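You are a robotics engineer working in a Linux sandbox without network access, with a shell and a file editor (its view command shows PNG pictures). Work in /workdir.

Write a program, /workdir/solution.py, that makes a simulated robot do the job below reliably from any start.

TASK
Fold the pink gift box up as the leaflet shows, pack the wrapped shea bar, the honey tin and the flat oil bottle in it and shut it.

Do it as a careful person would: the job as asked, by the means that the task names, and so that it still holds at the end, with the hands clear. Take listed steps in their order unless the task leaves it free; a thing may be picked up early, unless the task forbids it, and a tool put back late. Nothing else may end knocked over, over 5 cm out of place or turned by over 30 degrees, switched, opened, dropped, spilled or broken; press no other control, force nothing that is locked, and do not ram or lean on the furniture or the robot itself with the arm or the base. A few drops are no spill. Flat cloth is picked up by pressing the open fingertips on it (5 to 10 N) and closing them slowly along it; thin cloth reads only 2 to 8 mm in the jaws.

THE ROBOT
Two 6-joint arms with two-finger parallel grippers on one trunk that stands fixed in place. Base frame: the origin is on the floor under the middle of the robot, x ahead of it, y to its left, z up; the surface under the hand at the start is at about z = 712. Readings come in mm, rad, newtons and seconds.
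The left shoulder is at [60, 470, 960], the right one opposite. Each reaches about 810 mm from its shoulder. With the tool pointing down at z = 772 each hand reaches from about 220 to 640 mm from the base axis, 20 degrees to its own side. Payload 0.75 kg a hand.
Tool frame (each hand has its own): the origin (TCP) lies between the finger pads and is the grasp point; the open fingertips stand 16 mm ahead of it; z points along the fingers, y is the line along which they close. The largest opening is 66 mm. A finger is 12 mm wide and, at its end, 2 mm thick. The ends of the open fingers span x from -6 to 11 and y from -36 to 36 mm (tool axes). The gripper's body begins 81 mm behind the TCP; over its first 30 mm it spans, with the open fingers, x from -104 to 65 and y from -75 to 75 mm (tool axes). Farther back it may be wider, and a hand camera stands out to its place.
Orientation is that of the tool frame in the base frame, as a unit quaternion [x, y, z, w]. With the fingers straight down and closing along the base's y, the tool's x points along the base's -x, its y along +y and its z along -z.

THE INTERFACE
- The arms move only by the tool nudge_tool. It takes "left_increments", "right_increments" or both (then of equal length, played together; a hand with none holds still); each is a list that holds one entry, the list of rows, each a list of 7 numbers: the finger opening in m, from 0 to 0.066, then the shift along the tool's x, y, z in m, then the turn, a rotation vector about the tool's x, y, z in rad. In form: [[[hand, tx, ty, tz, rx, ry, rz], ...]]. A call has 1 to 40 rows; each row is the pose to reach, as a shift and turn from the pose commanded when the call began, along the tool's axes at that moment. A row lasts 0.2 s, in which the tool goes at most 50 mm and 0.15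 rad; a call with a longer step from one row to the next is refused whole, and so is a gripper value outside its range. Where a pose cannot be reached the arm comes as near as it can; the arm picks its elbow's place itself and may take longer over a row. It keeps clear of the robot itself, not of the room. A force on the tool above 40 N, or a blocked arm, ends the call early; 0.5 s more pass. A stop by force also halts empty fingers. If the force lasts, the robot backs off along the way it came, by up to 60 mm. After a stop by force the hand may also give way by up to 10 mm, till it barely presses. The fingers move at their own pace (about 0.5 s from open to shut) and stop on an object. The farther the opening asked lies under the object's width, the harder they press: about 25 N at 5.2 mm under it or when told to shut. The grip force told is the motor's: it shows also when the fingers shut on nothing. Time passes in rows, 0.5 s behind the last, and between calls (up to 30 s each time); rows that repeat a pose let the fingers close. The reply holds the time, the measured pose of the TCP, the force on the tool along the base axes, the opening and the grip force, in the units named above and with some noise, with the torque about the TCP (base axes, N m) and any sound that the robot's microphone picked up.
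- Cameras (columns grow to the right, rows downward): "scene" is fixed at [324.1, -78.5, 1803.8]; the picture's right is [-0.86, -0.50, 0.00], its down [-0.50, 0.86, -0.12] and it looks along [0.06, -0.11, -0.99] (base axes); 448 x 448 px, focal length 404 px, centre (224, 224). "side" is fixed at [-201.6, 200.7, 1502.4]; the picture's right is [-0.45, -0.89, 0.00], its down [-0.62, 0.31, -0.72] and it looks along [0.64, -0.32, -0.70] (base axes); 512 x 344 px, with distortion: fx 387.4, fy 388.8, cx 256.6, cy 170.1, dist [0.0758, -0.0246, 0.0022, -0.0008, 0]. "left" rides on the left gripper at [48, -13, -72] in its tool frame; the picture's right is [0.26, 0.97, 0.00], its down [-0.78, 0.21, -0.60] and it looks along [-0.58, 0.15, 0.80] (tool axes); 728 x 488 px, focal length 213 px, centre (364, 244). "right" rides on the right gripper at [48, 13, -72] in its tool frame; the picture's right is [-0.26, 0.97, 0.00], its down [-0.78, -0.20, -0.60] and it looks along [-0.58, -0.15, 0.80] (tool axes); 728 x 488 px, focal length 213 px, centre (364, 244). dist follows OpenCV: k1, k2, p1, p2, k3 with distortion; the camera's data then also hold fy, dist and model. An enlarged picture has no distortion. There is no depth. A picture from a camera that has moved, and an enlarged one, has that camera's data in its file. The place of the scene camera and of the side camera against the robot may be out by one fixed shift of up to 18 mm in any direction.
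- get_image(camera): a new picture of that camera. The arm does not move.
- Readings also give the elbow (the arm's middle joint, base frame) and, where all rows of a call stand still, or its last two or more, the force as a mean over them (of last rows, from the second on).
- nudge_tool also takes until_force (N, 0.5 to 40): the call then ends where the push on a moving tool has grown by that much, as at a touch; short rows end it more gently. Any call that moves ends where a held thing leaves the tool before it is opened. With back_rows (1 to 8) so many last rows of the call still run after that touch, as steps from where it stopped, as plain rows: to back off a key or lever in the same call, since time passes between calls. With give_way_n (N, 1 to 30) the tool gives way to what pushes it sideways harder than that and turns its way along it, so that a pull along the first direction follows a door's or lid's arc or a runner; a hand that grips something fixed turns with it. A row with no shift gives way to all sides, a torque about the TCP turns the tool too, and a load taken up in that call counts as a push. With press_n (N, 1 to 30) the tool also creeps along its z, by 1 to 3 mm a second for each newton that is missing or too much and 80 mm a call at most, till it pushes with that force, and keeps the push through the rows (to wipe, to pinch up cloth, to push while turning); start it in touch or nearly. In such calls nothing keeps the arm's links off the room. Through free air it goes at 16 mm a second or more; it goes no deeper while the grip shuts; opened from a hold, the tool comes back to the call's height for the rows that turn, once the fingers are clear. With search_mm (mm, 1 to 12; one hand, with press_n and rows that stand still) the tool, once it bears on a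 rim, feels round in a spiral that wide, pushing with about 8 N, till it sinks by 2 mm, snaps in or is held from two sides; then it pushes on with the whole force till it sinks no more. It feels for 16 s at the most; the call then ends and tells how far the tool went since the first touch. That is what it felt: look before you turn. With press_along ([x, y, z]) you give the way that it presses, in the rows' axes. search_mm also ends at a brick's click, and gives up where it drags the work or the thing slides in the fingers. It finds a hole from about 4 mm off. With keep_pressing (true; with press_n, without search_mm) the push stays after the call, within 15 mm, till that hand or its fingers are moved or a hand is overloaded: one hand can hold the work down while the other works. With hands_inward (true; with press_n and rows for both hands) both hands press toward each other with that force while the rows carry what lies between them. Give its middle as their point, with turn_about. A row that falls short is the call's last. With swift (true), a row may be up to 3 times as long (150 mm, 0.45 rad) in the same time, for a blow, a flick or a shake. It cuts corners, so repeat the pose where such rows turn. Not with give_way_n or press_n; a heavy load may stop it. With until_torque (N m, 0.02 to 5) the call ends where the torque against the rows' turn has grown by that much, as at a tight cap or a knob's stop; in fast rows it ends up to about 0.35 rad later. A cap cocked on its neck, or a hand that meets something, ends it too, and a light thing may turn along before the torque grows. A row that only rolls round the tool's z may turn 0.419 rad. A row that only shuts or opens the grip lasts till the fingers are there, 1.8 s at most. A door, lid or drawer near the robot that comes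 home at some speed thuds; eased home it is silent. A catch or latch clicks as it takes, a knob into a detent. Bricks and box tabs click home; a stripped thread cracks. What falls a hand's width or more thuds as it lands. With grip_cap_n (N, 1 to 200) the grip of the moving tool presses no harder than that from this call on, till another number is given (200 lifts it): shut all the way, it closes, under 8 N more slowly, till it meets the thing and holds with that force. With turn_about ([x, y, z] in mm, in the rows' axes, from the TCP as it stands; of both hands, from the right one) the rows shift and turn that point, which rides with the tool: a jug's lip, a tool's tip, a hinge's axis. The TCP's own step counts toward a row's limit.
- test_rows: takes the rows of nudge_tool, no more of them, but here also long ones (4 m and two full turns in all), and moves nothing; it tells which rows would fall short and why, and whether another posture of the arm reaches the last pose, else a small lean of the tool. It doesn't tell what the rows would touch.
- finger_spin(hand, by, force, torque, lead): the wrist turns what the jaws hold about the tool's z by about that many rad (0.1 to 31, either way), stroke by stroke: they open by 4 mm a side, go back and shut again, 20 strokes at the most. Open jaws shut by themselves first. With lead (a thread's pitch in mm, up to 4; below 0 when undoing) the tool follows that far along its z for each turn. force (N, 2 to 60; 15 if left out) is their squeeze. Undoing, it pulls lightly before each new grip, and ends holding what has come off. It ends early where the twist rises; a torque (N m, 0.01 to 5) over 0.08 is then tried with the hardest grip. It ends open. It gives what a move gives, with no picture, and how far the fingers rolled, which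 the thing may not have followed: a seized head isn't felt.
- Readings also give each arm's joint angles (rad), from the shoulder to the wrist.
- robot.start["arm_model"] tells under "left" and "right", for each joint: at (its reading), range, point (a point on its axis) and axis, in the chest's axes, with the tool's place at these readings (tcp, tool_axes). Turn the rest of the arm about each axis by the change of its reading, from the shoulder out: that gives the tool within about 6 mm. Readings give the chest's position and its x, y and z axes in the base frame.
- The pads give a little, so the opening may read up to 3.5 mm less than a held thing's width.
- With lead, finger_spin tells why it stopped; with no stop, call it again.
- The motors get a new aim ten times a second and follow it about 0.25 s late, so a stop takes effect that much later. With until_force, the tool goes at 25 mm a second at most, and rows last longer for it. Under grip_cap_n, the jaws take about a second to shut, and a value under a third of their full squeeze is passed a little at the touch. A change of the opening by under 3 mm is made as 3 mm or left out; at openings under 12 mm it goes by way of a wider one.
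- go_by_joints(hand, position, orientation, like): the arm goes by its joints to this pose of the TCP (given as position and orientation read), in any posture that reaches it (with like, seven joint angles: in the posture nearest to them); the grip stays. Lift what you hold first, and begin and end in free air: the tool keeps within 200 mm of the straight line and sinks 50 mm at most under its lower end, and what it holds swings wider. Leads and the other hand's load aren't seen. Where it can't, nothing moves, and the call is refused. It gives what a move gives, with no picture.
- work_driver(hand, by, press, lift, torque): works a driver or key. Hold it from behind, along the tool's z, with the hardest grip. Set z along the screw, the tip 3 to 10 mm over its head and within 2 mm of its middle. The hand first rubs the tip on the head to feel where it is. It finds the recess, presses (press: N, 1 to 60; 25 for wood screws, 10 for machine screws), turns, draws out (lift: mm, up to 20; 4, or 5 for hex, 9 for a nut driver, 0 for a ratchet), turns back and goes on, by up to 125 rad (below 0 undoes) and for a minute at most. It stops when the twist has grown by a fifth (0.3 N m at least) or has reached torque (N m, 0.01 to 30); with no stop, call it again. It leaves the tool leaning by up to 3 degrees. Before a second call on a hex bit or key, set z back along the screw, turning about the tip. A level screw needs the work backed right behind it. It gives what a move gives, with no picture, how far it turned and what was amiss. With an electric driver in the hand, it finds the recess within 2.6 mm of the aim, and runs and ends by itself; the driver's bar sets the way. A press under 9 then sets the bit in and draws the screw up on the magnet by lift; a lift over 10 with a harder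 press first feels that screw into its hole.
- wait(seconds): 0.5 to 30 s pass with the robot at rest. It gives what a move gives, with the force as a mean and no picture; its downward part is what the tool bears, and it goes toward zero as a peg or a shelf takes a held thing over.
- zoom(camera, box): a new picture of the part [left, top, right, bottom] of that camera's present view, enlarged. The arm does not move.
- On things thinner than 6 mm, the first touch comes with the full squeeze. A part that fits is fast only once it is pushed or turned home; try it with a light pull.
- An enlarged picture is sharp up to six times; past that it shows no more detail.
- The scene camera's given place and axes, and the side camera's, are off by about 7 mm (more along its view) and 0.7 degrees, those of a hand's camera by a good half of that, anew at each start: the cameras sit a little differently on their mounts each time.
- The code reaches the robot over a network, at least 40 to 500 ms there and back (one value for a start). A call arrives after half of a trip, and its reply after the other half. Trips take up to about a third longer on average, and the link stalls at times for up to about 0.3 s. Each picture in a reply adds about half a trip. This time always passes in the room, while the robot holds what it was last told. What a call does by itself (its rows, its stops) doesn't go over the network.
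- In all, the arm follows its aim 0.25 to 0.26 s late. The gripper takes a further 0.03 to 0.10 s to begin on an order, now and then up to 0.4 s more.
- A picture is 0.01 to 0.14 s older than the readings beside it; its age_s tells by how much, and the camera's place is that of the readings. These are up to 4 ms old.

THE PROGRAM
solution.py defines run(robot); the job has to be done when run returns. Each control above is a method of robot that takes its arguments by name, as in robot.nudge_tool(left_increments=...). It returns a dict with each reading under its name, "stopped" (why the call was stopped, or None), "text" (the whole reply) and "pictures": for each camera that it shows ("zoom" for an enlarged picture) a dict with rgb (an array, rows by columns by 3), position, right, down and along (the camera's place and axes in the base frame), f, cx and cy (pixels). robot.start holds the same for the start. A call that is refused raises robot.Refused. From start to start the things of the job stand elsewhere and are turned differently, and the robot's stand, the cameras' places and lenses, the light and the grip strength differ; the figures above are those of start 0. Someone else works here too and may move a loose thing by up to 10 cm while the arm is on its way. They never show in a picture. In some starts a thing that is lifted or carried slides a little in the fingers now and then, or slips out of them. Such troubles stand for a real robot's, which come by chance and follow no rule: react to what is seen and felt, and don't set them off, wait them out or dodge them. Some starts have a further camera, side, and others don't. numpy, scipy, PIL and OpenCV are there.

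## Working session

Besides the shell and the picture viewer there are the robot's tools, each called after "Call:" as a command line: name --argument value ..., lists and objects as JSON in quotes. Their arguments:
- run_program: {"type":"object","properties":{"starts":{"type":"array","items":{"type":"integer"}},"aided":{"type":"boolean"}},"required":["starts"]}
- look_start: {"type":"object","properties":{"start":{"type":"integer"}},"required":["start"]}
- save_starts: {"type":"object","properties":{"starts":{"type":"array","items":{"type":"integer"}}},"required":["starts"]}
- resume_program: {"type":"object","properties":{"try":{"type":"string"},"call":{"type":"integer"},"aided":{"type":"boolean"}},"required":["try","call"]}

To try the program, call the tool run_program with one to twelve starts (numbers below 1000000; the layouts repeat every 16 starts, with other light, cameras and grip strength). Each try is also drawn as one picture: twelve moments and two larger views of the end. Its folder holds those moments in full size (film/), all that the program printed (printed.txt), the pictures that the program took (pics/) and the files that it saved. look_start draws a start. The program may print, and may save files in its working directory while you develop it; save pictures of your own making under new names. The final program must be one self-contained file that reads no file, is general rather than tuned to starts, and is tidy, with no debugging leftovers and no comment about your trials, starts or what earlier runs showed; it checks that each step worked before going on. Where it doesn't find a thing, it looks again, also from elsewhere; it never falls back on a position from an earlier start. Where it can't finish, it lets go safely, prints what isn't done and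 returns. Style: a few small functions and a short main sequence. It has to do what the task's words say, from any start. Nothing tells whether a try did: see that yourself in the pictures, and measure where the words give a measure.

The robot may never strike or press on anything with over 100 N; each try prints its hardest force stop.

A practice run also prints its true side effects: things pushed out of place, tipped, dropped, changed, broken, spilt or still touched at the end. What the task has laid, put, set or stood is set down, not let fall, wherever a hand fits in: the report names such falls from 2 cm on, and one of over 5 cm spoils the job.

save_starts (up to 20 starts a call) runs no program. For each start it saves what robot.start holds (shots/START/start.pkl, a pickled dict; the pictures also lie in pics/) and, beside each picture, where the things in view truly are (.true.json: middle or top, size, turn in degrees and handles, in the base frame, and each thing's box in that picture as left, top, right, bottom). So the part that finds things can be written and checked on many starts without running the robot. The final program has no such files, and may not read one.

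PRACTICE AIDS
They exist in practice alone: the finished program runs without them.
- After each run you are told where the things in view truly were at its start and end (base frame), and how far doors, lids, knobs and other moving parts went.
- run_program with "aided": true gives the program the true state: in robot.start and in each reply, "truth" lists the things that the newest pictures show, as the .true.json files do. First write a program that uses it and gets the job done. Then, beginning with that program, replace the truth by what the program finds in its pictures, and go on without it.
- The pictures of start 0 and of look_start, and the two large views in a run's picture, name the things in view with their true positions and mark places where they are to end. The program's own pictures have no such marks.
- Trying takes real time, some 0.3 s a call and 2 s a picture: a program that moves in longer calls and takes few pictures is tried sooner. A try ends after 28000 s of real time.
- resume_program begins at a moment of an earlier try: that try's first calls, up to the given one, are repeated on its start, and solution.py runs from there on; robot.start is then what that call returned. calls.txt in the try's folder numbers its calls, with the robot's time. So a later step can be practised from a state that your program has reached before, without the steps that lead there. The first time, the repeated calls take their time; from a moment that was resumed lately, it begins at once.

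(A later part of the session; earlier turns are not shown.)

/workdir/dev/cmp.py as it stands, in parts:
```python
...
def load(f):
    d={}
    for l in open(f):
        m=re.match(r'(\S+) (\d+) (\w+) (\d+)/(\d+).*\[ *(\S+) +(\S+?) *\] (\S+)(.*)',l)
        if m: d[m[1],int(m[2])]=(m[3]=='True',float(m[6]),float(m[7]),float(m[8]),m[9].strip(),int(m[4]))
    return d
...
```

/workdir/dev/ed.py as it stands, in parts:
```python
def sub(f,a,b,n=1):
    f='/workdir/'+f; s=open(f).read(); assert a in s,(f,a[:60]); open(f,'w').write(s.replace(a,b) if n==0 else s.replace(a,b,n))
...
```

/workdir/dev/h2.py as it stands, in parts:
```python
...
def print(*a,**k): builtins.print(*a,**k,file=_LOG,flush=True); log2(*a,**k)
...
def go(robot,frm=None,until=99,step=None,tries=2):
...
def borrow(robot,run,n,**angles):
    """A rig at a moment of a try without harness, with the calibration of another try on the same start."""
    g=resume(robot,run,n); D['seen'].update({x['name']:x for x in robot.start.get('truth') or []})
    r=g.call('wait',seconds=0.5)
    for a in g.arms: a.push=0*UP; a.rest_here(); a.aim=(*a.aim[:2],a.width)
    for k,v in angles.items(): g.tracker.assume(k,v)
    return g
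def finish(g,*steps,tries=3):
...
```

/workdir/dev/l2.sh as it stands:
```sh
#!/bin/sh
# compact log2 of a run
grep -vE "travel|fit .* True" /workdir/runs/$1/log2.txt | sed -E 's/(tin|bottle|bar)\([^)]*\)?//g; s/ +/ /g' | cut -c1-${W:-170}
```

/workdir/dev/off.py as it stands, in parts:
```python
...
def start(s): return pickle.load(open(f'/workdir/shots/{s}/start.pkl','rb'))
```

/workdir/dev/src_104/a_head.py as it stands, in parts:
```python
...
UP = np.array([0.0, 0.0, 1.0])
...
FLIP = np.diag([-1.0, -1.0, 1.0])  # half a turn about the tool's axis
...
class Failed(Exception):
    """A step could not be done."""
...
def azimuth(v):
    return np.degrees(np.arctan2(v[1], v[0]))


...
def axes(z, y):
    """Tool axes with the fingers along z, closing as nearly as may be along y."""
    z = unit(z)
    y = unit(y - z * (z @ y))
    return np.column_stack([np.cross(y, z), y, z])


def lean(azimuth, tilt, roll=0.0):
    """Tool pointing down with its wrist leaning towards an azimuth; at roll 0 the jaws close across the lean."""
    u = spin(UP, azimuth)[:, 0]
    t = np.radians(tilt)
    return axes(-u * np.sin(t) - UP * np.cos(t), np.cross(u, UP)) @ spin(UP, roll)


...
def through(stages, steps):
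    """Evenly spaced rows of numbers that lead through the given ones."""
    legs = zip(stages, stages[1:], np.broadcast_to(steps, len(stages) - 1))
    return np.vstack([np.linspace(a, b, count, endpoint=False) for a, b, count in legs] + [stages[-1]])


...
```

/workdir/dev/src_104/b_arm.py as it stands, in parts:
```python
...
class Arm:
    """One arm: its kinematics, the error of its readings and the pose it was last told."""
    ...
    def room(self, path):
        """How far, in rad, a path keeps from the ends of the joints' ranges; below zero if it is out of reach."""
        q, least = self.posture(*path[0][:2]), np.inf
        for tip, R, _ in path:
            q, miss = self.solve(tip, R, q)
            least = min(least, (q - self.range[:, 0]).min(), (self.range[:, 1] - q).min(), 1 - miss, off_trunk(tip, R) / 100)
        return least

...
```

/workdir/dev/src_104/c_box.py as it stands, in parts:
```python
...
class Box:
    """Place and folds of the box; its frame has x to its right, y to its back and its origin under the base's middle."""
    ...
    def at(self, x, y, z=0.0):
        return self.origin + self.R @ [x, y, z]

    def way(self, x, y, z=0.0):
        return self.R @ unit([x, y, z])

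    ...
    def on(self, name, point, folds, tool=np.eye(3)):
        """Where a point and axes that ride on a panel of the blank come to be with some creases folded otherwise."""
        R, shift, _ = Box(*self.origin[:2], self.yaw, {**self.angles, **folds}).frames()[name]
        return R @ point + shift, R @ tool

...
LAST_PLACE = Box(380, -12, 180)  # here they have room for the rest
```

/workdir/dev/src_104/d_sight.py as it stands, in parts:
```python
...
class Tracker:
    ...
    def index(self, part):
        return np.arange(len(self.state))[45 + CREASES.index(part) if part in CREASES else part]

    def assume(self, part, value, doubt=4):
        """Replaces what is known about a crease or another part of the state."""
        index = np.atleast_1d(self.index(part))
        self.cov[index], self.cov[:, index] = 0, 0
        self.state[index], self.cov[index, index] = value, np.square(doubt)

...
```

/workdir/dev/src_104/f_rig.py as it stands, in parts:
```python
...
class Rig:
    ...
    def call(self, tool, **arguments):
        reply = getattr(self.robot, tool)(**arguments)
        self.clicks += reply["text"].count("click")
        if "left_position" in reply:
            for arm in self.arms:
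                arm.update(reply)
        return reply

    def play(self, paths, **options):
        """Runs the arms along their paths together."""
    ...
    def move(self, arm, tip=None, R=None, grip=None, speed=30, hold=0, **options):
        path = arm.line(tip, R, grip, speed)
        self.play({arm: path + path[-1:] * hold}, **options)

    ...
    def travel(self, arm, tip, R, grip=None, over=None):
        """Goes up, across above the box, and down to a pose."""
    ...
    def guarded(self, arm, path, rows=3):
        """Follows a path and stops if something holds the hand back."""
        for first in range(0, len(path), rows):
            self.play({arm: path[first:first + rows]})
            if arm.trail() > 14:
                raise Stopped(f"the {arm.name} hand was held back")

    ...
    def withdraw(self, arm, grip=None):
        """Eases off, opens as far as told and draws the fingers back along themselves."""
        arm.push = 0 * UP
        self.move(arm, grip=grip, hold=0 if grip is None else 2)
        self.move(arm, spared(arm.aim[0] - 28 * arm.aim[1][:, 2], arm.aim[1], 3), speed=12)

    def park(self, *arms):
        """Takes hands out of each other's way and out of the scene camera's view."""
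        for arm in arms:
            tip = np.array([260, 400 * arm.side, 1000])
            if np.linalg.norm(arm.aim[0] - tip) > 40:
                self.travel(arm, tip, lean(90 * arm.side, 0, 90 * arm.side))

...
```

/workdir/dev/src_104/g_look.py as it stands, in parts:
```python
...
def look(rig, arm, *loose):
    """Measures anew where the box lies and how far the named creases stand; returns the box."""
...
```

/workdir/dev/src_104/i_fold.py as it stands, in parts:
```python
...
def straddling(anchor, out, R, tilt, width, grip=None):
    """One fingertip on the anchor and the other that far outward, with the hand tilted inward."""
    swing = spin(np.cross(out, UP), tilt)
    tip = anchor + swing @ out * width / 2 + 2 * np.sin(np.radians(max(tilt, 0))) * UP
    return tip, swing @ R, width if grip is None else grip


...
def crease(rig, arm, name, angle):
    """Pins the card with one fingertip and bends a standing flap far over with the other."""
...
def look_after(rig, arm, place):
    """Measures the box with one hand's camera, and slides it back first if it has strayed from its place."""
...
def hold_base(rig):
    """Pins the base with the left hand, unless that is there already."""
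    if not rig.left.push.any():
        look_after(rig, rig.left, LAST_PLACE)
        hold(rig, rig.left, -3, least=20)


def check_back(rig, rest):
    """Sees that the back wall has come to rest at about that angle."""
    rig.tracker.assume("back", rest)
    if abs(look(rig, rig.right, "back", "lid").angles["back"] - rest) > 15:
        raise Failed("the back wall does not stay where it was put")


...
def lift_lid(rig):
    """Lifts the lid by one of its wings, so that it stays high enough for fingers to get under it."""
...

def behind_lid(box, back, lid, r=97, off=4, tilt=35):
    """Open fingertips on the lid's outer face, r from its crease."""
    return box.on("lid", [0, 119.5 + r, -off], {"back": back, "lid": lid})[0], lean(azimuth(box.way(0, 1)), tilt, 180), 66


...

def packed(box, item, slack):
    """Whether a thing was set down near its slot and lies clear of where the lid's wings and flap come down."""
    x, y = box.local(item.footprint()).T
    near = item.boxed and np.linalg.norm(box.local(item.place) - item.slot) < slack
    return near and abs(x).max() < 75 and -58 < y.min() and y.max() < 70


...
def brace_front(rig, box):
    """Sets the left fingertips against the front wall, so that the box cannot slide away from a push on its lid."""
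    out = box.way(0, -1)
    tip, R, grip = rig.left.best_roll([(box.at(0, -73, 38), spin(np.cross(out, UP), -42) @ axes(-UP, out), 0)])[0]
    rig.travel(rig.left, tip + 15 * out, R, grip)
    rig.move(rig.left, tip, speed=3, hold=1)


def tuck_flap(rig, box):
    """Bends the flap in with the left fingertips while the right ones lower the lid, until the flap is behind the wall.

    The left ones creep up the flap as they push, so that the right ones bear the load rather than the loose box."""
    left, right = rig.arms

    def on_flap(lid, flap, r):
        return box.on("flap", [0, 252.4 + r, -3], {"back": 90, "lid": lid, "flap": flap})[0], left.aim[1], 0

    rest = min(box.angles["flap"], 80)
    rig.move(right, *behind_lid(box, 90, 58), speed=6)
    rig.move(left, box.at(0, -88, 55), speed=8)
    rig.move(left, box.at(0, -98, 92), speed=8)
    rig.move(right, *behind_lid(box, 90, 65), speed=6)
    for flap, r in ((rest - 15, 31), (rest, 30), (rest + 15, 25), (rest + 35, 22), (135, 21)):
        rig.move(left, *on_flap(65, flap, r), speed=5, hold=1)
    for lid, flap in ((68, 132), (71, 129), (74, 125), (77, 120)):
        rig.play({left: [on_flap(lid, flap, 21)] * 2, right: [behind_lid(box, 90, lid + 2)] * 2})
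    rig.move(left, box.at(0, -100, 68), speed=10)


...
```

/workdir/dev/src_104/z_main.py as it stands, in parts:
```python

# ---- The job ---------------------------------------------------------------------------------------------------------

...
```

View /tmp/m.png

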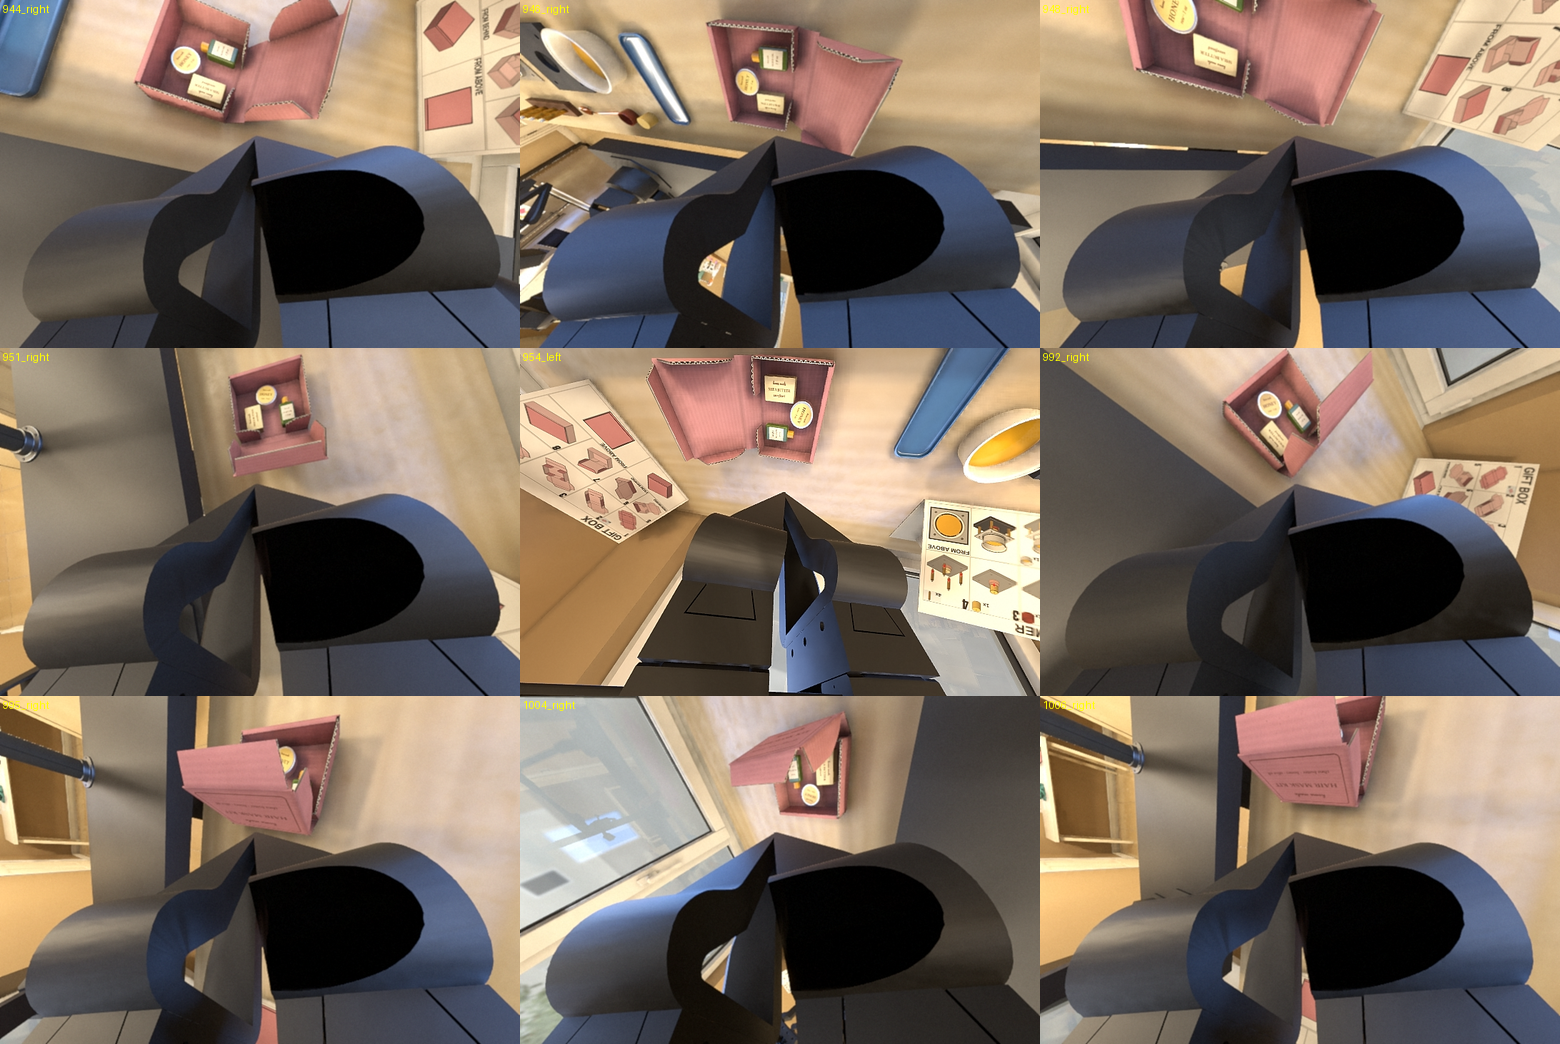

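```bash
cd /workdir; cat > /tmp/r.py <<'E'
import sys,pickle,glob
exec(''.join(open(f).read() for f in sorted(glob.glob('src/*.py'))))
def astride(box, roll, back, lid, r=61.5, off=2, tilt=None, width=66):
    point = box.on("lid", [0, 119.5 + r, -off], {"back": back, "lid": lid})[0]
    return straddling(point, box.way(0, 1), axes(-UP, box.way(0, 1))@roll, lid-97 if tilt is None else -tilt, width)
for run in ['103_start116','103_start117','103_start120','103_start123']:
    st=pickle.load(open(f'runs/{run}/start.pkl','rb')); a=Arm('right',st)
    for box in (Box(380,-12,180),Box(355,-30,170),Box(405,5,190),Box(355,5,190),Box(405,-30,170)):
        out=[]
        for roll in (np.eye(3),FLIP):
            st_=through([(27,0,160,6,42,66),(27,0,113,6,42,66),(45,8,90,6,48,66),(70,20,64,4,50,66),(90,40,61.5,2,50,66),(90,58,61.5,2,39,66),(90,93,61.5,2,4,66)],4)
            out.append(round(a.room([astride(box,roll,*s) for s in st_]),2))
        print(run,box.origin[:2],box.yaw,out)
box=Box(380,-12,180)
for s in [(90,58),(90,65),(90,77),(90,90),(90,94),(90,40,61.5,2,50),(90,50,14,2,48,25)]:
    t,R,w=astride(box,np.eye(3),*s); print(s,[np.round((t+k*R[:,1]*w/2-box.origin)@box.R,1)[1:] for k in(-1,1)])
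E
python3 /tmp/r.py
```

```text
103_start116 [380. -12.] 180 [np.float64(-1.0), np.float64(0.33)]
103_start116 [355. -30.] 170 [np.float64(-1.21), np.float64(0.15)]
103_start116 [405.   5.] 190 [np.float64(-0.8), np.float64(0.26)]
103_start116 [355.   5.] 190 [np.float64(-0.86), np.float64(0.37)]
103_start116 [405. -30.] 170 [np.float64(-1.13), np.float64(0.22)]
103_start117 [380. -12.] 180 [np.float64(-1.0), np.float64(0.33)]
103_start117 [355. -30.] 170 [np.float64(-1.21), np.float64(0.15)]
103_start117 [405.   5.] 190 [np.float64(-0.8), np.float64(0.25)]
103_start117 [355.   5.] 190 [np.float64(-0.87), np.float64(0.37)]
103_start117 [405. -30.] 170 [np.float64(-1.13), np.float64(0.22)]
103_start120 [380. -12.] 180 [np.float64(-1.0), np.float64(0.33)]
103_start120 [355. -30.] 170 [np.float64(-1.21), np.float64(0.15)]
103_start120 [405.   5.] 190 [np.float64(-0.8), np.float64(0.26)]
103_start120 [355.   5.] 190 [np.float64(-0.86), np.float64(0.37)]
103_start120 [405. -30.] 170 [np.float64(-1.13), np.float64(0.22)]
103_start123 [380. -12.] 180 [np.float64(-1.0), np.float64(0.33)]
103_start123 [355. -30.] 170 [np.float64(-1.21), np.float64(0.15)]
103_start123 [405.   5.] 190 [np.float64(-0.8), np.float64(0.26)]
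103_start123 [355.   5.] 190 [np.float64(-0.86), np.float64(0.37)]
103_start123 [405. -30.] 170 [np.float64(-1.13), np.float64(0.22)]
(90, 58) [array([20.5, 83.7]), array([71.8, 42.2])]
(90, 65) [array([16.7, 77.2]), array([72.7, 42.2])]
(90, 77) [array([12.1, 65.2]), array([74.1, 42.6])]
(90, 90) [array([10.1, 51.4]), array([75.6, 43.4])]
(90, 94) [array([10.1, 47.1]), array([76. , 43.7])]
(90, 40, 61.5, 2, 50) [array([33.6, 97.8]), array([76. , 47.2])]
(90, 50, 14, 2, 48, 25) [array([62.2, 59.9]), array([78.9, 41.4])]
```

```bash
cd /workdir; python3 - <<'E'
import sys; sys.path.insert(0,'dev')
from ed import sub, cut
f='src/i_fold.py'
s=open(f).read()
a=s.index('def behind_lid('); b=s.index('def packed(')
s=s[:a]+'''def on_lid(box, back, lid, r, off):
    """A point that far off the lid's outer face, r from its crease."""
    return box.on("lid", [0, 119.5 + r, -off], {"back": back, "lid": lid})[0]


def push_lid(rig, path):
    """Reaches behind the lid with the right hand and pushes it along a path."""
    rig.travel(rig.right, *path[0])
    rig.guarded(rig.right, path)


def restore_back(rig):
    """Stands the back wall up against its ears again, so that its crease takes."""
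    hold_base(rig)
    lift_lid(rig)
    box = rig.box
    low = max(box.angles["back"] - 15, 6.5), max(box.angles["lid"] - 5, 0)
    stages = through([(*low, 190, 6, 42), (*low, 160, 6, 42), (*low, 113, 6, 42),
                      (45, 5, 85, 6, 50), (70, 7, 45, 5, 52), (92, 8, 15, 4, 48)], (3, 4, 4, 4, 4))
    path = [(on_lid(box, *place), lean(azimuth(box.way(0, 1)), tilt, 180), 66) for *place, tilt in stages]
    push_lid(rig, path)
    rig.call("wait", seconds=3)
    rig.play({rig.right: path[:2:-1]})
    rig.withdraw(rig.right)
    check_back(rig, 42)


'''+s[b:]
a=s.index('def tuck_flap('); b=s.index('# ---- The job')
s=s[:a]+'''def astride(box, back, lid, r=61, off=2, tilt=None, width=66):
    """One fingertip on the lid; unless told otherwise, the other stands behind the back wall and keeps it from giving."""
    out = box.way(0, 1)
    return straddling(on_lid(box, back, lid, r, off), out, axes(-UP, -out), -(tilt or 97 - lid), width)


def swing_lid(rig, box):
    """Swings the lid over the box, with the back wall first if the lid is bent so far that its wings would hit the ears."""
    low = box.angles["back"] - 15, max(box.angles["lid"] - 5, 0)
    if box.angles["lid"] < 20:
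        stages = [(*low, 165, 6, 42, 66), (*low, 113, 6, 42, 66), (45, 8, 95, 6, 48, 66), (70, 20, 66, 4, 50, 66),
                  (90, 40, 61, 2, 50, 66)]
    else:
        stages = [(*low, 165, 6, 42, 25), (*low, 60, 6, 45, 25), (*low, 14, 6, 48, 25), (92, 50, 14, 2, 48, 25)]
    push_lid(rig, [astride(box, *stage) for stage in through([*stages, (90, 58, 61, 2, 39, 66)], 6)])


def tuck_flap(rig, box):
    """Bends the flap in with the left fingertips while the right ones lower the lid, until the flap is behind the wall."""
    left, right = rig.arms

    def on_flap(lid, flap, r):
        return box.on("flap", [0, 252.4 + r, -3], {"back": 90, "lid": lid, "flap": flap})[0], left.aim[1], 0

    rest = min(box.angles["flap"], 80)
    rig.move(left, box.at(0, -88, 55), speed=8)
    rig.move(left, *on_flap(65, rest - 20, 58), speed=8)
    rig.move(right, *astride(box, 90, 65), speed=6)
    for flap, r in ((rest - 20, 31), (rest, 30), (rest + 15, 25), (rest + 35, 22), (135, 21)):
        rig.move(left, *on_flap(65, flap, r), speed=5, hold=1)
    for lid, flap in ((68, 132), (71, 129), (74, 125), (77, 120)):
        rig.play({left: [on_flap(lid, flap, 21)] * 2, right: [astride(box, 90, lid + 2)] * 2})
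    rig.move(left, box.at(0, -100, 68), speed=10)


def shut_lid(rig):
    """Swings the lid over, tucks its wings and flap in, presses it down and sees that it stays."""
    arm = rig.right
    rig.park(rig.left)
    box = look(rig, arm, "back", "lid")
    if box.angles["back"] + box.angles["lid"] < 160:
        look(rig, arm, "flap")
        box = look_after(rig, rig.left, LAST_PLACE)
        brace_front(rig, box)
        swing_lid(rig, box)
        tuck_flap(rig, box)
    else:
        rig.travel(arm, *astride(box, 90, 65, 50))
    rig.guarded(arm, [astride(box, 90, lid) for lid in (79, 82, 85, 88, 90, 92, 93, 93, 93)])
    rig.call("wait", seconds=10)
    rig.move(arm, *astride(box, 90, 82, 58), speed=1)
    rig.withdraw(arm)
    for name in ("back", "lid", "flap"):
        rig.tracker.assume(name, 89)
    rig.park(rig.left)
    rig.call("wait", seconds=10)
    angles = look(rig, arm, "back", "lid").angles
    if angles["back"] + angles["lid"] < 174:
        raise Failed("the lid has sprung open")


'''+s[b:]
open(f,'w').write(s)
E
cat dev/x.sh; dev/x.sh <<'E'
def run(robot):
    T={x['name']:x for x in robot.start.get('truth') or []}
    if robot.start['clock']>2400:
        g=borrow(robot,'105_start133',871,back=50,lid=50,flap=45); finish(g,shut_lid,tries=2)
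    else:
        go(robot,frm=('103_start120',923),step=10,until=10,tries=1)
E
sed -n 928,932p runs/104_start133/calls.txt
```

```text
#!/bin/sh
# build solution.py from src, the harness and an experiment on stdin
cd /workdir; cat src/*.py dev/h2.py - > solution.py; python3 -m py_compile solution.py
928 2432.2 s get_image
929 2435.2 s nudge_tool
930 2437.4 s nudge_tool
931 2438.8 s nudge_tool
932 2441.0 s nudge_toolTraceback (most recent call last):
  File "<stdin>", line 34, in <module>
ValueError: substring not found
```

Call:
resume_program --try "103_start120" --call 923 --aided true

```text
start 120: the program ran to its end; ended at 2548 s after 54 calls; force stops 0; side effects: none; picture: runs/106_start120/film.png
truly, at the start (base frame, mm): pink gift box middle [322.0, -179.0, 713.0], turned -87.0 degrees; wrapped shea bar middle [472.0, 17.0, 722.0], turned 130.0 degrees; pink gift box inside top [324.0, -179.0, 715.0], turned -87.0 degrees; honey tin middle [606.0, 204.0, 722.0], turned 92.0 degrees; flat oil bottle middle [327.0, 31.0, 721.0], turned 132.0 degrees; pink gift box left back ear middle [412.0, -64.0, 713.0], turned to 0.0 degrees (shut 90.0, open 0.0); pink gift box left side middle [317.0, -69.0, 713.0], turned to 0.0 degrees (shut 90.0, open 0.0); pink gift box left lid wing middle [506.0, -70.0, 713.0], turned to 0.0 degrees (shut 90.0, open 0.0); blue dish middle [346.0, 270.0, 719.0], turned 0.0 degrees; pink gift box front wall middle [226.0, -184.0, 713.0], turned to -0.0 degrees (shut 90.0, open 0.0); pink gift box left front ear middle [219.0, -73.0, 713.0], turned to -0.0 degrees (shut 90.0, open 0.0); pink gift box back wall middle [418.0, -175.0, 713.0], turned to -0.0 degrees (shut 90.0, open 0.0); pink gift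 box wall top middle [199.0, -185.0, 713.0], turned to -0.0 degrees (shut 90.0, open 0.0); pink gift box right side middle [327.0, -290.0, 713.0], turned to 0.0 degrees (shut 90.0, open 0.0); pink gift box inner wall middle [172.0, -186.0, 713.0], turned to 0.0 degrees (shut 90.0, open 0.0); pink gift box lid middle [508.0, -170.0, 713.0], turned to 0.0 degrees (shut 90.0, open 0.0)
truly, at the end (base frame, mm): pink gift box middle [370.0, -14.0, 713.0], turned 175.0 degrees; wrapped shea bar middle [327.0, -40.0, 725.0], turned -94.0 degrees; pink gift box inside top [369.0, -16.0, 715.0], turned 175.0 degrees; honey tin middle [373.0, 7.0, 725.0], turned -178.0 degrees; flat oil bottle middle [412.0, -41.0, 724.0], turned 174.0 degrees; beeswax candle middle [246.0, 385.0, 732.0], turned 0.0 degrees; red candle cup middle [246.0, 465.0, 727.0], turned 0.0 degrees; white bowl middle [406.0, 400.0, 744.0], turned 0.0 degrees; blue dish middle [346.0, 270.0, 719.0], turned 0.0 degrees; leaflet middle [504.0, -530.0, 845.0], turned -162.0 degrees; copper spoon middle [246.0, 608.0, 720.0], turned 90.0 degrees; pink gift box right back ear middle [304.0, -77.0, 738.0], turned to 89.4 degrees (shut 90.0, open 0.0); pink gift box back wall middle [363.0, -87.0, 738.0], turned to 87.4 degrees (shut 90.0, open 0.0); pink gift box right front ear middle [319.0, 59.0, 738.0], turned to 89.6 degrees (shut 90.0, open 0.0); pink gift box wall top middle [376.0, 54.0, 762.0], turned to 84.9 degrees (shut 90.0, open 0.0)
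truly, parts that move: pink gift box left back ear turns from 90 (shut) to 0 (open) degrees: 0 at the start, -17.7 to 152 on the way, 89.4 at the end; pink gift box left side turns from 90 (shut) to 0 (open) degrees: 0 at the start, 0 to 144.2 on the way, 89.4 at the end; pink gift box left lid wing turns from 90 (shut) to 0 (open) degrees: 0 at the start, 0 to 161.9 on the way, 89.9 at the end; pink gift box front wall turns from 90 (shut) to 0 (open) degrees: -0 at the start, -0.2 to 90.6 on the way, 89.4 at the end; pink gift box left front ear turns from 90 (shut) to 0 (open) degrees: -0 at the start, -17.3 to 152.2 on the way, 89.6 at the end; pink gift box back wall turns from 90 (shut) to 0 (open) degrees: -0 at the start, -4.8 to 90.6 on the way, 87.4 at the end; pink gift box wall top turns from 90 (shut) to 0 (open) degrees: -0 at the start, -1.1 to 88.5 on the way, 84.9 at the end; pink gift box right side turns from 90 (shut) to 0 (open) degrees: 0 at the start, 0 to 145.2 on the way, 89.4 at the end
```

```bash
cd /workdir; python3 - <<'E'
f='src/i_fold.py'
s=open(f).read()
a=s.index('def behind_lid('); b=s.index('def packed(')
s=s[:a]+'''def on_lid(box, back, lid, r, off):
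    """A point that far off the lid's outer face, r from its crease."""
    return box.on("lid", [0, 119.5 + r, -off], {"back": back, "lid": lid})[0]


def push_lid(rig, path):
    """Reaches behind the lid with the right hand and pushes it along a path."""
    rig.travel(rig.right, *path[0])
    rig.guarded(rig.right, path)


def restore_back(rig):
    """Stands the back wall up against its ears again, so that its crease takes."""
    hold_base(rig)
    lift_lid(rig)
    box = rig.box
    low = max(box.angles["back"] - 15, 6.5), max(box.angles["lid"] - 5, 0)
    stages = through([(*low, 190, 6, 42), (*low, 160, 6, 42), (*low, 113, 6, 42),
                      (45, 5, 85, 6, 50), (70, 7, 45, 5, 52), (92, 8, 15, 4, 48)], (3, 4, 4, 4, 4))
    path = [(on_lid(box, *place), lean(azimuth(box.way(0, 1)), tilt, 180), 66) for *place, tilt in stages]
    push_lid(rig, path)
    rig.call("wait", seconds=3)
    rig.play({rig.right: path[:2:-1]})
    rig.withdraw(rig.right)
    check_back(rig, 42)


'''+s[b:]
a=s.index('def tuck_flap(')
s=s[:a]+'''def astride(box, back, lid, r=61, off=2, tilt=None, width=66):
    """One fingertip on the lid; unless told otherwise, the other stands behind the back wall and keeps it from giving."""
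    out = box.way(0, 1)
    return straddling(on_lid(box, back, lid, r, off), out, axes(-UP, -out), -(tilt or 97 - lid), width)


def swing_lid(rig, box):
    """Swings the lid over the box, with the back wall first if the lid is bent so far that its wings would hit the ears."""
    low = box.angles["back"] - 15, max(box.angles["lid"] - 5, 0)
    if box.angles["lid"] < 20:
        stages = [(*low, 165, 6, 42, 66), (*low, 113, 6, 42, 66), (45, 8, 95, 6, 48, 66), (70, 20, 66, 4, 50, 66),
                  (90, 40, 61, 2, 50, 66)]
    else:
        stages = [(*low, 165, 6, 42, 25), (*low, 60, 6, 45, 25), (*low, 14, 6, 48, 25), (92, 50, 14, 2, 48, 25)]
    push_lid(rig, [astride(box, *stage) for stage in through([*stages, (90, 58, 61, 2, 39, 66)], 6)])


def tuck_flap(rig, box):
    """Bends the flap in with the left fingertips while the right ones lower the lid, until the flap is behind the wall."""
    left, right = rig.arms

    def on_flap(lid, flap, r):
        return box.on("flap", [0, 252.4 + r, -3], {"back": 90, "lid": lid, "flap": flap})[0], left.aim[1], 0

    rest = min(box.angles["flap"], 80)
    rig.move(left, box.at(0, -88, 55), speed=8)
    rig.move(left, *on_flap(65, rest - 20, 58), speed=8)
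    rig.move(right, *astride(box, 90, 65), speed=6)
    for flap, r in ((rest - 20, 31), (rest, 30), (rest + 15, 25), (rest + 35, 22), (135, 21)):
        rig.move(left, *on_flap(65, flap, r), speed=5, hold=1)
    for lid, flap in ((68, 132), (71, 129), (74, 125), (77, 120)):
        rig.play({left: [on_flap(lid, flap, 21)] * 2, right: [astride(box, 90, lid + 2)] * 2})
    rig.move(left, box.at(0, -100, 68), speed=10)


def shut_lid(rig):
    """Swings the lid over, tucks its wings and flap in, presses it down and sees that it stays."""
    arm = rig.right
    rig.park(rig.left)
    box = look(rig, arm, "back", "lid")
    if box.angles["back"] + box.angles["lid"] < 160:
        look(rig, arm, "flap")
        box = look_after(rig, rig.left, LAST_PLACE)
        brace_front(rig, box)
        swing_lid(rig, box)
        tuck_flap(rig, box)
    else:
        rig.travel(arm, *astride(box, 90, 65, 50))
    rig.guarded(arm, [astride(box, 90, lid) for lid in (79, 82, 85, 88, 90, 92, 93, 93, 93)])
    rig.call("wait", seconds=10)
    rig.move(arm, *astride(box, 90, 82, 58), speed=1)
    rig.withdraw(arm)
    for name in ("back", "lid", "flap"):
        rig.tracker.assume(name, 89)
    rig.park(rig.left)
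    rig.call("wait", seconds=10)
    angles = look(rig, arm, "back", "lid").angles
    if angles["back"] + angles["lid"] < 174:
        raise Failed("the lid has sprung open")
'''
open(f,'w').write(s)
E
cat > /tmp/exp.py <<'E'
def run(robot):
    T={x['name']:x for x in robot.start.get('truth') or []}
    if robot.start['clock']>2400:
        g=borrow(robot,'105_start133',871,back=50,lid=50,flap=45); finish(g,shut_lid,tries=2)
    else:
        go(robot,frm=('103_start120',923),step=10,until=10,tries=1)
E
dev/x.sh < /tmp/exp.py; python3 -c "
import numpy as np
exec(open('src/a_head.py').read()); o=np.array([0,-1.,0]); print(np.allclose(axes(-UP,o)@FLIP, axes(-UP,-o)))"
```

```text
True
```

Call:
resume_program --try "103_start120" --call 923 --aided true

```text
start 120: the program ran to its end; ended at 2533 s after 55 calls; force stops 0; side effects: none; picture: runs/107_start120/film.png
truly, at the start (base frame, mm): pink gift box middle [322.0, -179.0, 713.0], turned -87.0 degrees; wrapped shea bar middle [472.0, 17.0, 722.0], turned 130.0 degrees; pink gift box inside top [324.0, -179.0, 715.0], turned -87.0 degrees; honey tin middle [606.0, 204.0, 722.0], turned 92.0 degrees; flat oil bottle middle [327.0, 31.0, 721.0], turned 132.0 degrees; pink gift box left back ear middle [412.0, -64.0, 713.0], turned to 0.0 degrees (shut 90.0, open 0.0); pink gift box left side middle [317.0, -69.0, 713.0], turned to 0.0 degrees (shut 90.0, open 0.0); pink gift box left lid wing middle [506.0, -70.0, 713.0], turned to 0.0 degrees (shut 90.0, open 0.0); blue dish middle [346.0, 270.0, 719.0], turned 0.0 degrees; pink gift box front wall middle [226.0, -184.0, 713.0], turned to -0.0 degrees (shut 90.0, open 0.0); pink gift box left front ear middle [219.0,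 -73.0, 713.0], turned to -0.0 degrees (shut 90.0, open 0.0); pink gift box back wall middle [418.0, -175.0, 713.0], turned to -0.0 degrees (shut 90.0, open 0.0); pink gift box wall top middle [199.0, -185.0, 713.0], turned to -0.0 degrees (shut 90.0, open 0.0); pink gift box right side middle [327.0, -290.0, 713.0], turned to 0.0 degrees (shut 90.0, open 0.0); pink gift box inner wall middle [172.0, -186.0, 713.0], turned to 0.0 degrees (shut 90.0, open 0.0); pink gift box lid middle [508.0, -170.0, 713.0], turned to 0.0 degrees (shut 90.0, open 0.0)
truly, at the end (base frame, mm): pink gift box middle [370.0, -7.0, 713.0], turned 176.0 degrees; wrapped shea bar middle [327.0, -34.0, 725.0], turned -93.0 degrees; pink gift box inside top [370.0, -9.0, 715.0], turned 176.0 degrees; honey tin middle [373.0, 13.0, 725.0], turned -177.0 degrees; flat oil bottle middle [413.0, -34.0, 724.0], turned 175.0 degrees; beeswax candle middle [246.0, 385.0, 732.0], turned 0.0 degrees; red candle cup middle [246.0, 465.0, 727.0], turned 0.0 degrees; white bowl middle [406.0, 400.0, 744.0], turned 0.0 degrees; blue dish middle [346.0, 270.0, 719.0], turned 0.0 degrees; leaflet middle [504.0, -530.0, 845.0], turned -162.0 degrees; copper spoon middle [246.0, 608.0, 720.0], turned 90.0 degrees; pink gift box right back ear middle [305.0, -71.0, 738.0], turned to 89.4 degrees (shut 90.0, open 0.0); pink gift box wall top middle [375.0, 61.0, 762.0], turned to 84.9 degrees (shut 90.0, open 0.0); pink gift box back wall middle [365.0, -80.0, 738.0], turned to 87.4 degrees (shut 90.0, open 0.0); pink gift box front wall middle [375.0, 65.0, 738.0], turned to 89.4 degrees (shut 90.0, open 0.0)
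truly, parts that move: pink gift box left back ear turns from 90 (shut) to 0 (open) degrees: 0 at the start, 0 to 90.1 on the way, 89.4 at the end; pink gift box left side turns from 90 (shut) to 0 (open) degrees: 0 at the start, 0 to 89.5 on the way, 89.5 at the end; pink gift box left lid wing turns from 90 (shut) to 0 (open) degrees: 0 at the start, 0 to 90.3 on the way, 90.2 at the end; pink gift box front wall turns from 90 (shut) to 0 (open) degrees: -0 at the start, -0 to 89.4 on the way, 89.4 at the end; pink gift box left front ear turns from 90 (shut) to 0 (open) degrees: -0 at the start, -0 to 89.6 on the way, 89.6 at the end; pink gift box back wall turns from 90 (shut) to 0 (open) degrees: -0 at the start, -0 to 90.6 on the way, 87.4 at the end; pink gift box wall top turns from 90 (shut) to 0 (open) degrees: -0 at the start, -0 to 85 on the way, 84.9 at the end; pink gift box right side turns from 90 (shut) to 0 (open) degrees: 0 at the start, 0 to 89.5 on the way, 89.5 at the end
```

```bash
cd /workdir; W=150 dev/l2.sh 107_start120 | grep -v park | tail -52
```

```text
===== 10 shut_lid call 923 2375s real 0s (370 -10 713 y176 t0) LS=89 RS=89 LFE=90 RFE=90 LBE=86 RBE=86 FW=89 WT=85 IW=94 BW=41 FLAP=73 LW=90 RW=90
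923 2382s look right BW LID (373 -3 y176) err [3.1 6.2] -0.2 BW=39/41 LID=4/0
927 2400s look right FLAP (373 -4 y176) err [3.2 5.9] -0.1 FLAP=76/73
933 2417s look left (373 -4 y176) err [3.7 5.3] -0.1
937 L 2425s brace_front/shut_lid [ -0.1 -74.1 37.7] e [-0.1 -1.1 -0.3] F [-2 3 1] w 0.0 24N 
940 R 2437s guarded/push_lid [ 0.7 279.1 50. ] e [ 0.7 1.1 -1.5] F [-1 -1 2] w 65.7 0N 
941 R 2439s guarded/push_lid [ 1. 255. 40.3] e [ 1. 0.8 -0.8] F [-2 0 2] w 65.7 0N 
942 R 2440s guarded/push_lid [ 0.8 230. 56.2] e [ 0.8 0.6 -0.3] F [-1 0 -4] w 65.7 0N (370 -11 713 y176 t0)
943 R 2441s guarded/push_lid [ 0.8 200. 78.1] e [ 0.8 -0. 0.2] F [-1 -1 -3] w 65.7 0N LID=1
944 R 2443s guarded/push_lid [ 0.9 163.4 90. ] e [ 0.9 0.9 -0.5] F [-2 -1 2] w 65.7 0N BW=59 LID=2
945 R 2444s guarded/push_lid [ -0.5 126.7 88.8] e [-0.5 2.2 -1.2] F [-2 -2 1] w 65.7 0N LBE=88 BW=73 LID=3
946 R 2445s guarded/push_lid [-0.9 93.9 85.2] e [-0.9 1.7 -1. ] F [-2 -2 2] w 65.5 0N LBE=90 RBE=90 BW=88 LID=4
947 R 2447s guarded/push_lid [-4.3 68.2 75.5] e [-4.3 4.6 -1.4] F [-2 -5 2] w 65.5 0N BW=90 LID=28
948 R 2448s guarded/push_lid [-4.4 56.6 68.5] e [-4.4 4.7 -0.8] F [-1 -5 0] w 65.5 0N (370 -10 714 y176 t0) BW=91 LID=43 
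949 R 2449s guarded/push_lid [-4.6 50.9 65.2] e [-4.6 3.1 0.7] F [-3 -5 2] w 65.5 0N (371 -10 713 y176 t0) BW=90 LID=52
950 R 2450s guarded/push_lid [-4.4 49.2 62.7] e [-4.4 2.6 0.1] F [-2 -5 2] w 65.7 0N LID=56
937 2450s swing_lid (371 -10 713 y176 t0) LS=89 RS=89 LFE=90 RFE=90 LBE=90 RBE=90 FW=89 WT=85 IW=94 BW=90 LID=56 FLAP=73 LW=90 RW=90
951 L 2452s tuck_flap/shut_lid [ 0.5 -88.2 55.7] e [ 0.5 -0.2 0.7] F [ 3 -2 -3] w 0.0 23N (370 -10 713 y176 t0)
952 L 2453s tuck_flap/shut_lid [ 0.1 -101.2 80.8] e [0.1 0. 0.2] F [ 2 -2 -3] w 0.0 23N 
953 R 2455s tuck_flap/shut_lid [-3.6 46.6 59.6] e [-3.6 1.5 0.1] F [-3 -4 3] w 65.7 0N (370 -8 713 y176 t0) LID=63 
954 L 2457s tuck_flap/shut_lid [ -0.9 -78.9 94.4] e [-0.9 -1.4 1. ] F [ 0 0 -2] w 0.0 24N 
955 L 2458s tuck_flap/shut_lid [ -0.1 -72.4 84.9] e [-0.1 -1.5 -0.2] F [-3 3 2] w 0.0 24N FLAP=76
956 L 2460s tuck_flap/shut_lid [ -1.3 -66.9 82.8] e [-1.3 -4.2 -1.7] F [-2 4 2] w 0.0 23N FLAP=86
957 L 2461s tuck_flap/shut_lid [ -3.5 -59.4 83.3] e [-3.5 -5.1 -0.7] F [-3 4 2] w 0.0 23N LID=64 FLAP=101
958 L 2462s tuck_flap/shut_lid [ -4.4 -52.4 82.5] e [-4.4 -8. -2.3] F [-3 4 1] w 0.0 23N FLAP=116
959 L 2464s tuck_flap/shut_lid [ -3.2 -53.7 75.9] e [-3.2 -6.5 -2.5] F [1 1 1] w 0.0 24N LID=67 FLAP=118
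959 R 2464s tuck_flap/shut_lid [-3.9 45.4 58.6] e [-3.9 1. 1.4] F [-2 -6 5] w 65.7 0N 
960 L 2465s tuck_flap/shut_lid [ -3.1 -55.3 69.6] e [-3.1 -5.6 -2.3] F [0 1 1] w 0.0 23N LID=70 FLAP=117
960 R 2465s tuck_flap/shut_lid [-3.8 45.3 57.4] e [-3.8 1.3 1.7] F [-2 -4 3] w 65.7 0N 
961 L 2466s tuck_flap/shut_lid [ -2.7 -57.7 62.7] e [-2.7 -5.5 -2.5] F [2 2 1] w 0.0 23N LID=74 FLAP=113
961 R 2466s tuck_flap/shut_lid [-4. 44.7 55.7] e [-4. 1. 1.4] F [-3 -4 4] w 65.7 0N 
962 L 2467s tuck_flap/shut_lid [ -2.5 -59.1 56.3] e [-2.5 -4.5 -2. ] F [2 1 1] w 0.0 23N LID=76 FLAP=112
962 R 2467s tuck_flap/shut_lid [-4. 44.5 54.5] e [-4. 1. 1.7] F [-2 -4 4] w 65.5 0N 
963 L 2469s tuck_flap/shut_lid [ -0.5 -100.5 68.3] e [-0.5 -0.5 0.3] F [ 3 -1 -2] w 0.0 24N LID=77 FLAP=98
950 2468s tuck_flap (370 -8 713 y176 t0) LS=89 RS=89 LFE=90 RFE=90 LBE=90 RBE=90 FW=89 WT=85 IW=94 BW=90 LID=77 FLAP=98 LW=90 RW=90
964 R 2470s guarded/shut_lid [-3.9 44. 51.3] e [-3.9 0.7 1.5] F [-2 -4 3] w 65.7 0N LID=83 FLAP=95
965 R 2472s guarded/shut_lid [-3.9 44.1 48.8] e [-3.9 0.6 2.4] F [-3 -4 5] w 65.5 0N LID=90 FLAP=91
966 R 2473s guarded/shut_lid [-4.1 43.7 47.7] e [-4.1 0.2 1.8] F [-2 -5 4] w 65.5 0N LID=92 FLAP=89
968 R 2488s shut_lid/attempt [ 1.1 45.3 50.8] e [ 1.1 -1. -0.1] F [ 2 4 -2] w 65.7 0N (370 -7 713 y176 t0) LBE=89 RBE=89 BW=87 LID=93 FLAP=86 
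969 R 2489s withdraw/shut_lid [ 1.2 45.5 50.9] e [ 1.2 -0.9 -0.1] F [ 3 4 -2] w 65.7 0N 
970 R 2491s withdraw/shut_lid [ 0.9 53.6 76.5] e [ 0.9 0.1 -1.5] F [ 2 2 -2] w 65.7 0N 
972 2521s look right BW LID (372 -1 y176) err [2.7 5.8] -0.2 BW=89/87 LID=90/93 RBE=82/89
===== end call 978 2532s real 102s (370 -7 713 y176 t0) LS=90 RS=90 LFE=90 RFE=90 LBE=89 RBE=89 FW=89 WT=85 IW=94 BW=87 LID=93 FLAP=86 LW=90 RW=90
```

```bash
cd /workdir; python3 - <<'E'
import sys; sys.path.insert(0,'dev')
from ed import sub
sub('src/i_fold.py','low = box.angles["back"] - 15, max(box.angles["lid"] - 5, 0)','low = max(box.angles["back"] - 13, 24), max(box.angles["lid"] - 5, 0)')
E
dev/x.sh < /tmp/exp.py
```

```text
(no output)
```

Call:
resume_program --try "104_start133" --call 928 --aided true

```text
start 133: the program ran to its end; ended at 2568 s after 55 calls; force stops 0; side effects: none; picture: runs/108_start133/film.png
truly, at the start (base frame, mm): pink gift box middle [469.0, -172.0, 713.0], turned -174.0 degrees; wrapped shea bar middle [427.0, 109.0, 722.0], turned 54.0 degrees; pink gift box inside top [469.0, -173.0, 715.0], turned -174.0 degrees; honey tin middle [339.0, 54.0, 722.0], turned -173.0 degrees; flat oil bottle middle [513.0, 140.0, 721.0], turned 146.0 degrees; pink gift box right front ear middle [349.0, -87.0, 713.0], turned to -0.0 degrees (shut 90.0, open 0.0); pink gift box right side middle [359.0, -183.0, 713.0], turned to 0.0 degrees (shut 90.0, open 0.0); blue dish middle [346.0, 270.0, 719.0], turned 0.0 degrees; pink gift box front wall middle [459.0, -77.0, 713.0], turned to -0.0 degrees (shut 90.0, open 0.0); pink gift box inner wall middle [453.0, -23.0, 713.0], turned to 0.0 degrees (shut 90.0, open 0.0); pink gift box wall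 top middle [456.0, -49.0, 713.0], turned to -0.0 degrees (shut 90.0, open 0.0); pink gift box right back ear middle [369.0, -278.0, 713.0], turned to 0.0 degrees (shut 90.0, open 0.0); pink gift box back wall middle [479.0, -267.0, 713.0], turned to -0.0 degrees (shut 90.0, open 0.0); beeswax candle middle [246.0, 385.0, 732.0], turned 0.0 degrees; white bowl middle [406.0, 400.0, 744.0], turned 0.0 degrees; pink gift box left front ear middle [569.0, -63.0, 713.0], turned to -0.0 degrees (shut 90.0, open 0.0)
truly, at the end (base frame, mm): pink gift box middle [379.0, -13.0, 713.0], turned 177.0 degrees; wrapped shea bar middle [336.0, -36.0, 725.0], turned 87.0 degrees; pink gift box inside top [379.0, -15.0, 715.0], turned 177.0 degrees; honey tin middle [378.0, 15.0, 725.0], turned -21.0 degrees; flat oil bottle middle [420.0, -39.0, 724.0], turned -4.0 degrees; pink gift box left back ear middle [434.0, -85.0, 738.0], turned to 89.4 degrees (shut 90.0, open 0.0); pink gift box back wall middle [374.0, -86.0, 738.0], turned to 87.9 degrees (shut 90.0, open 0.0); pink gift box left lid wing middle [460.0, -22.0, 741.0], turned to 89.9 degrees (shut 90.0, open 0.0); pink gift box lid middle [378.0, -20.0, 759.0], turned to 94.1 degrees (shut 90.0, open 0.0); pink gift box left side middle [465.0, -18.0, 738.0], turned to 89.5 degrees (shut 90.0, open 0.0); beeswax candle middle [246.0, 385.0, 732.0], turned 0.0 degrees; pink gift box right back ear middle [315.0, -78.0, 738.0], turned to 89.4 degrees (shut 90.0, open 0.0); red candle cup middle [246.0, 465.0, 727.0], turned 0.0 degrees; white bowl middle [406.0, 400.0, 744.0], turned 0.0 degrees; pink gift box wall top middle [383.0, 55.0, 762.0], turned to 85.1 degrees (shut 90.0, open 0.0); pink gift box left front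 ear middle [440.0, 52.0, 738.0], turned to 89.6 degrees (shut 90.0, open 0.0)
truly, parts that move: pink gift box right front ear turns from 90 (shut) to 0 (open) degrees: -0 at the start, -21.2 to 152.6 on the way, 89.6 at the end; pink gift box right side turns from 90 (shut) to 0 (open) degrees: 0 at the start, 0 to 143.8 on the way, 89.5 at the end; pink gift box front wall turns from 90 (shut) to 0 (open) degrees: -0 at the start, -0.7 to 90.7 on the way, 89.4 at the end; pink gift box inner wall turns from 90 (shut) to 0 (open) degrees: 0 at the start, 0 to 128.5 on the way, 94 at the end; pink gift box wall top turns from 90 (shut) to 0 (open) degrees: -0 at the start, -0.4 to 88.4 on the way, 85.1 at the end; pink gift box right back ear turns from 90 (shut) to 0 (open) degrees: 0 at the start, -21.1 to 148.8 on the way, 89.4 at the end; pink gift box back wall turns from 90 (shut) to 0 (open) degrees: -0 at the start, -1.6 to 90.6 on the way, 87.9 at the end; pink gift box left front ear turns from 90 (shut) to 0 (open) degrees: -0 at the start, -17.4 to 153.6 on the way, 89.6 at the end
```

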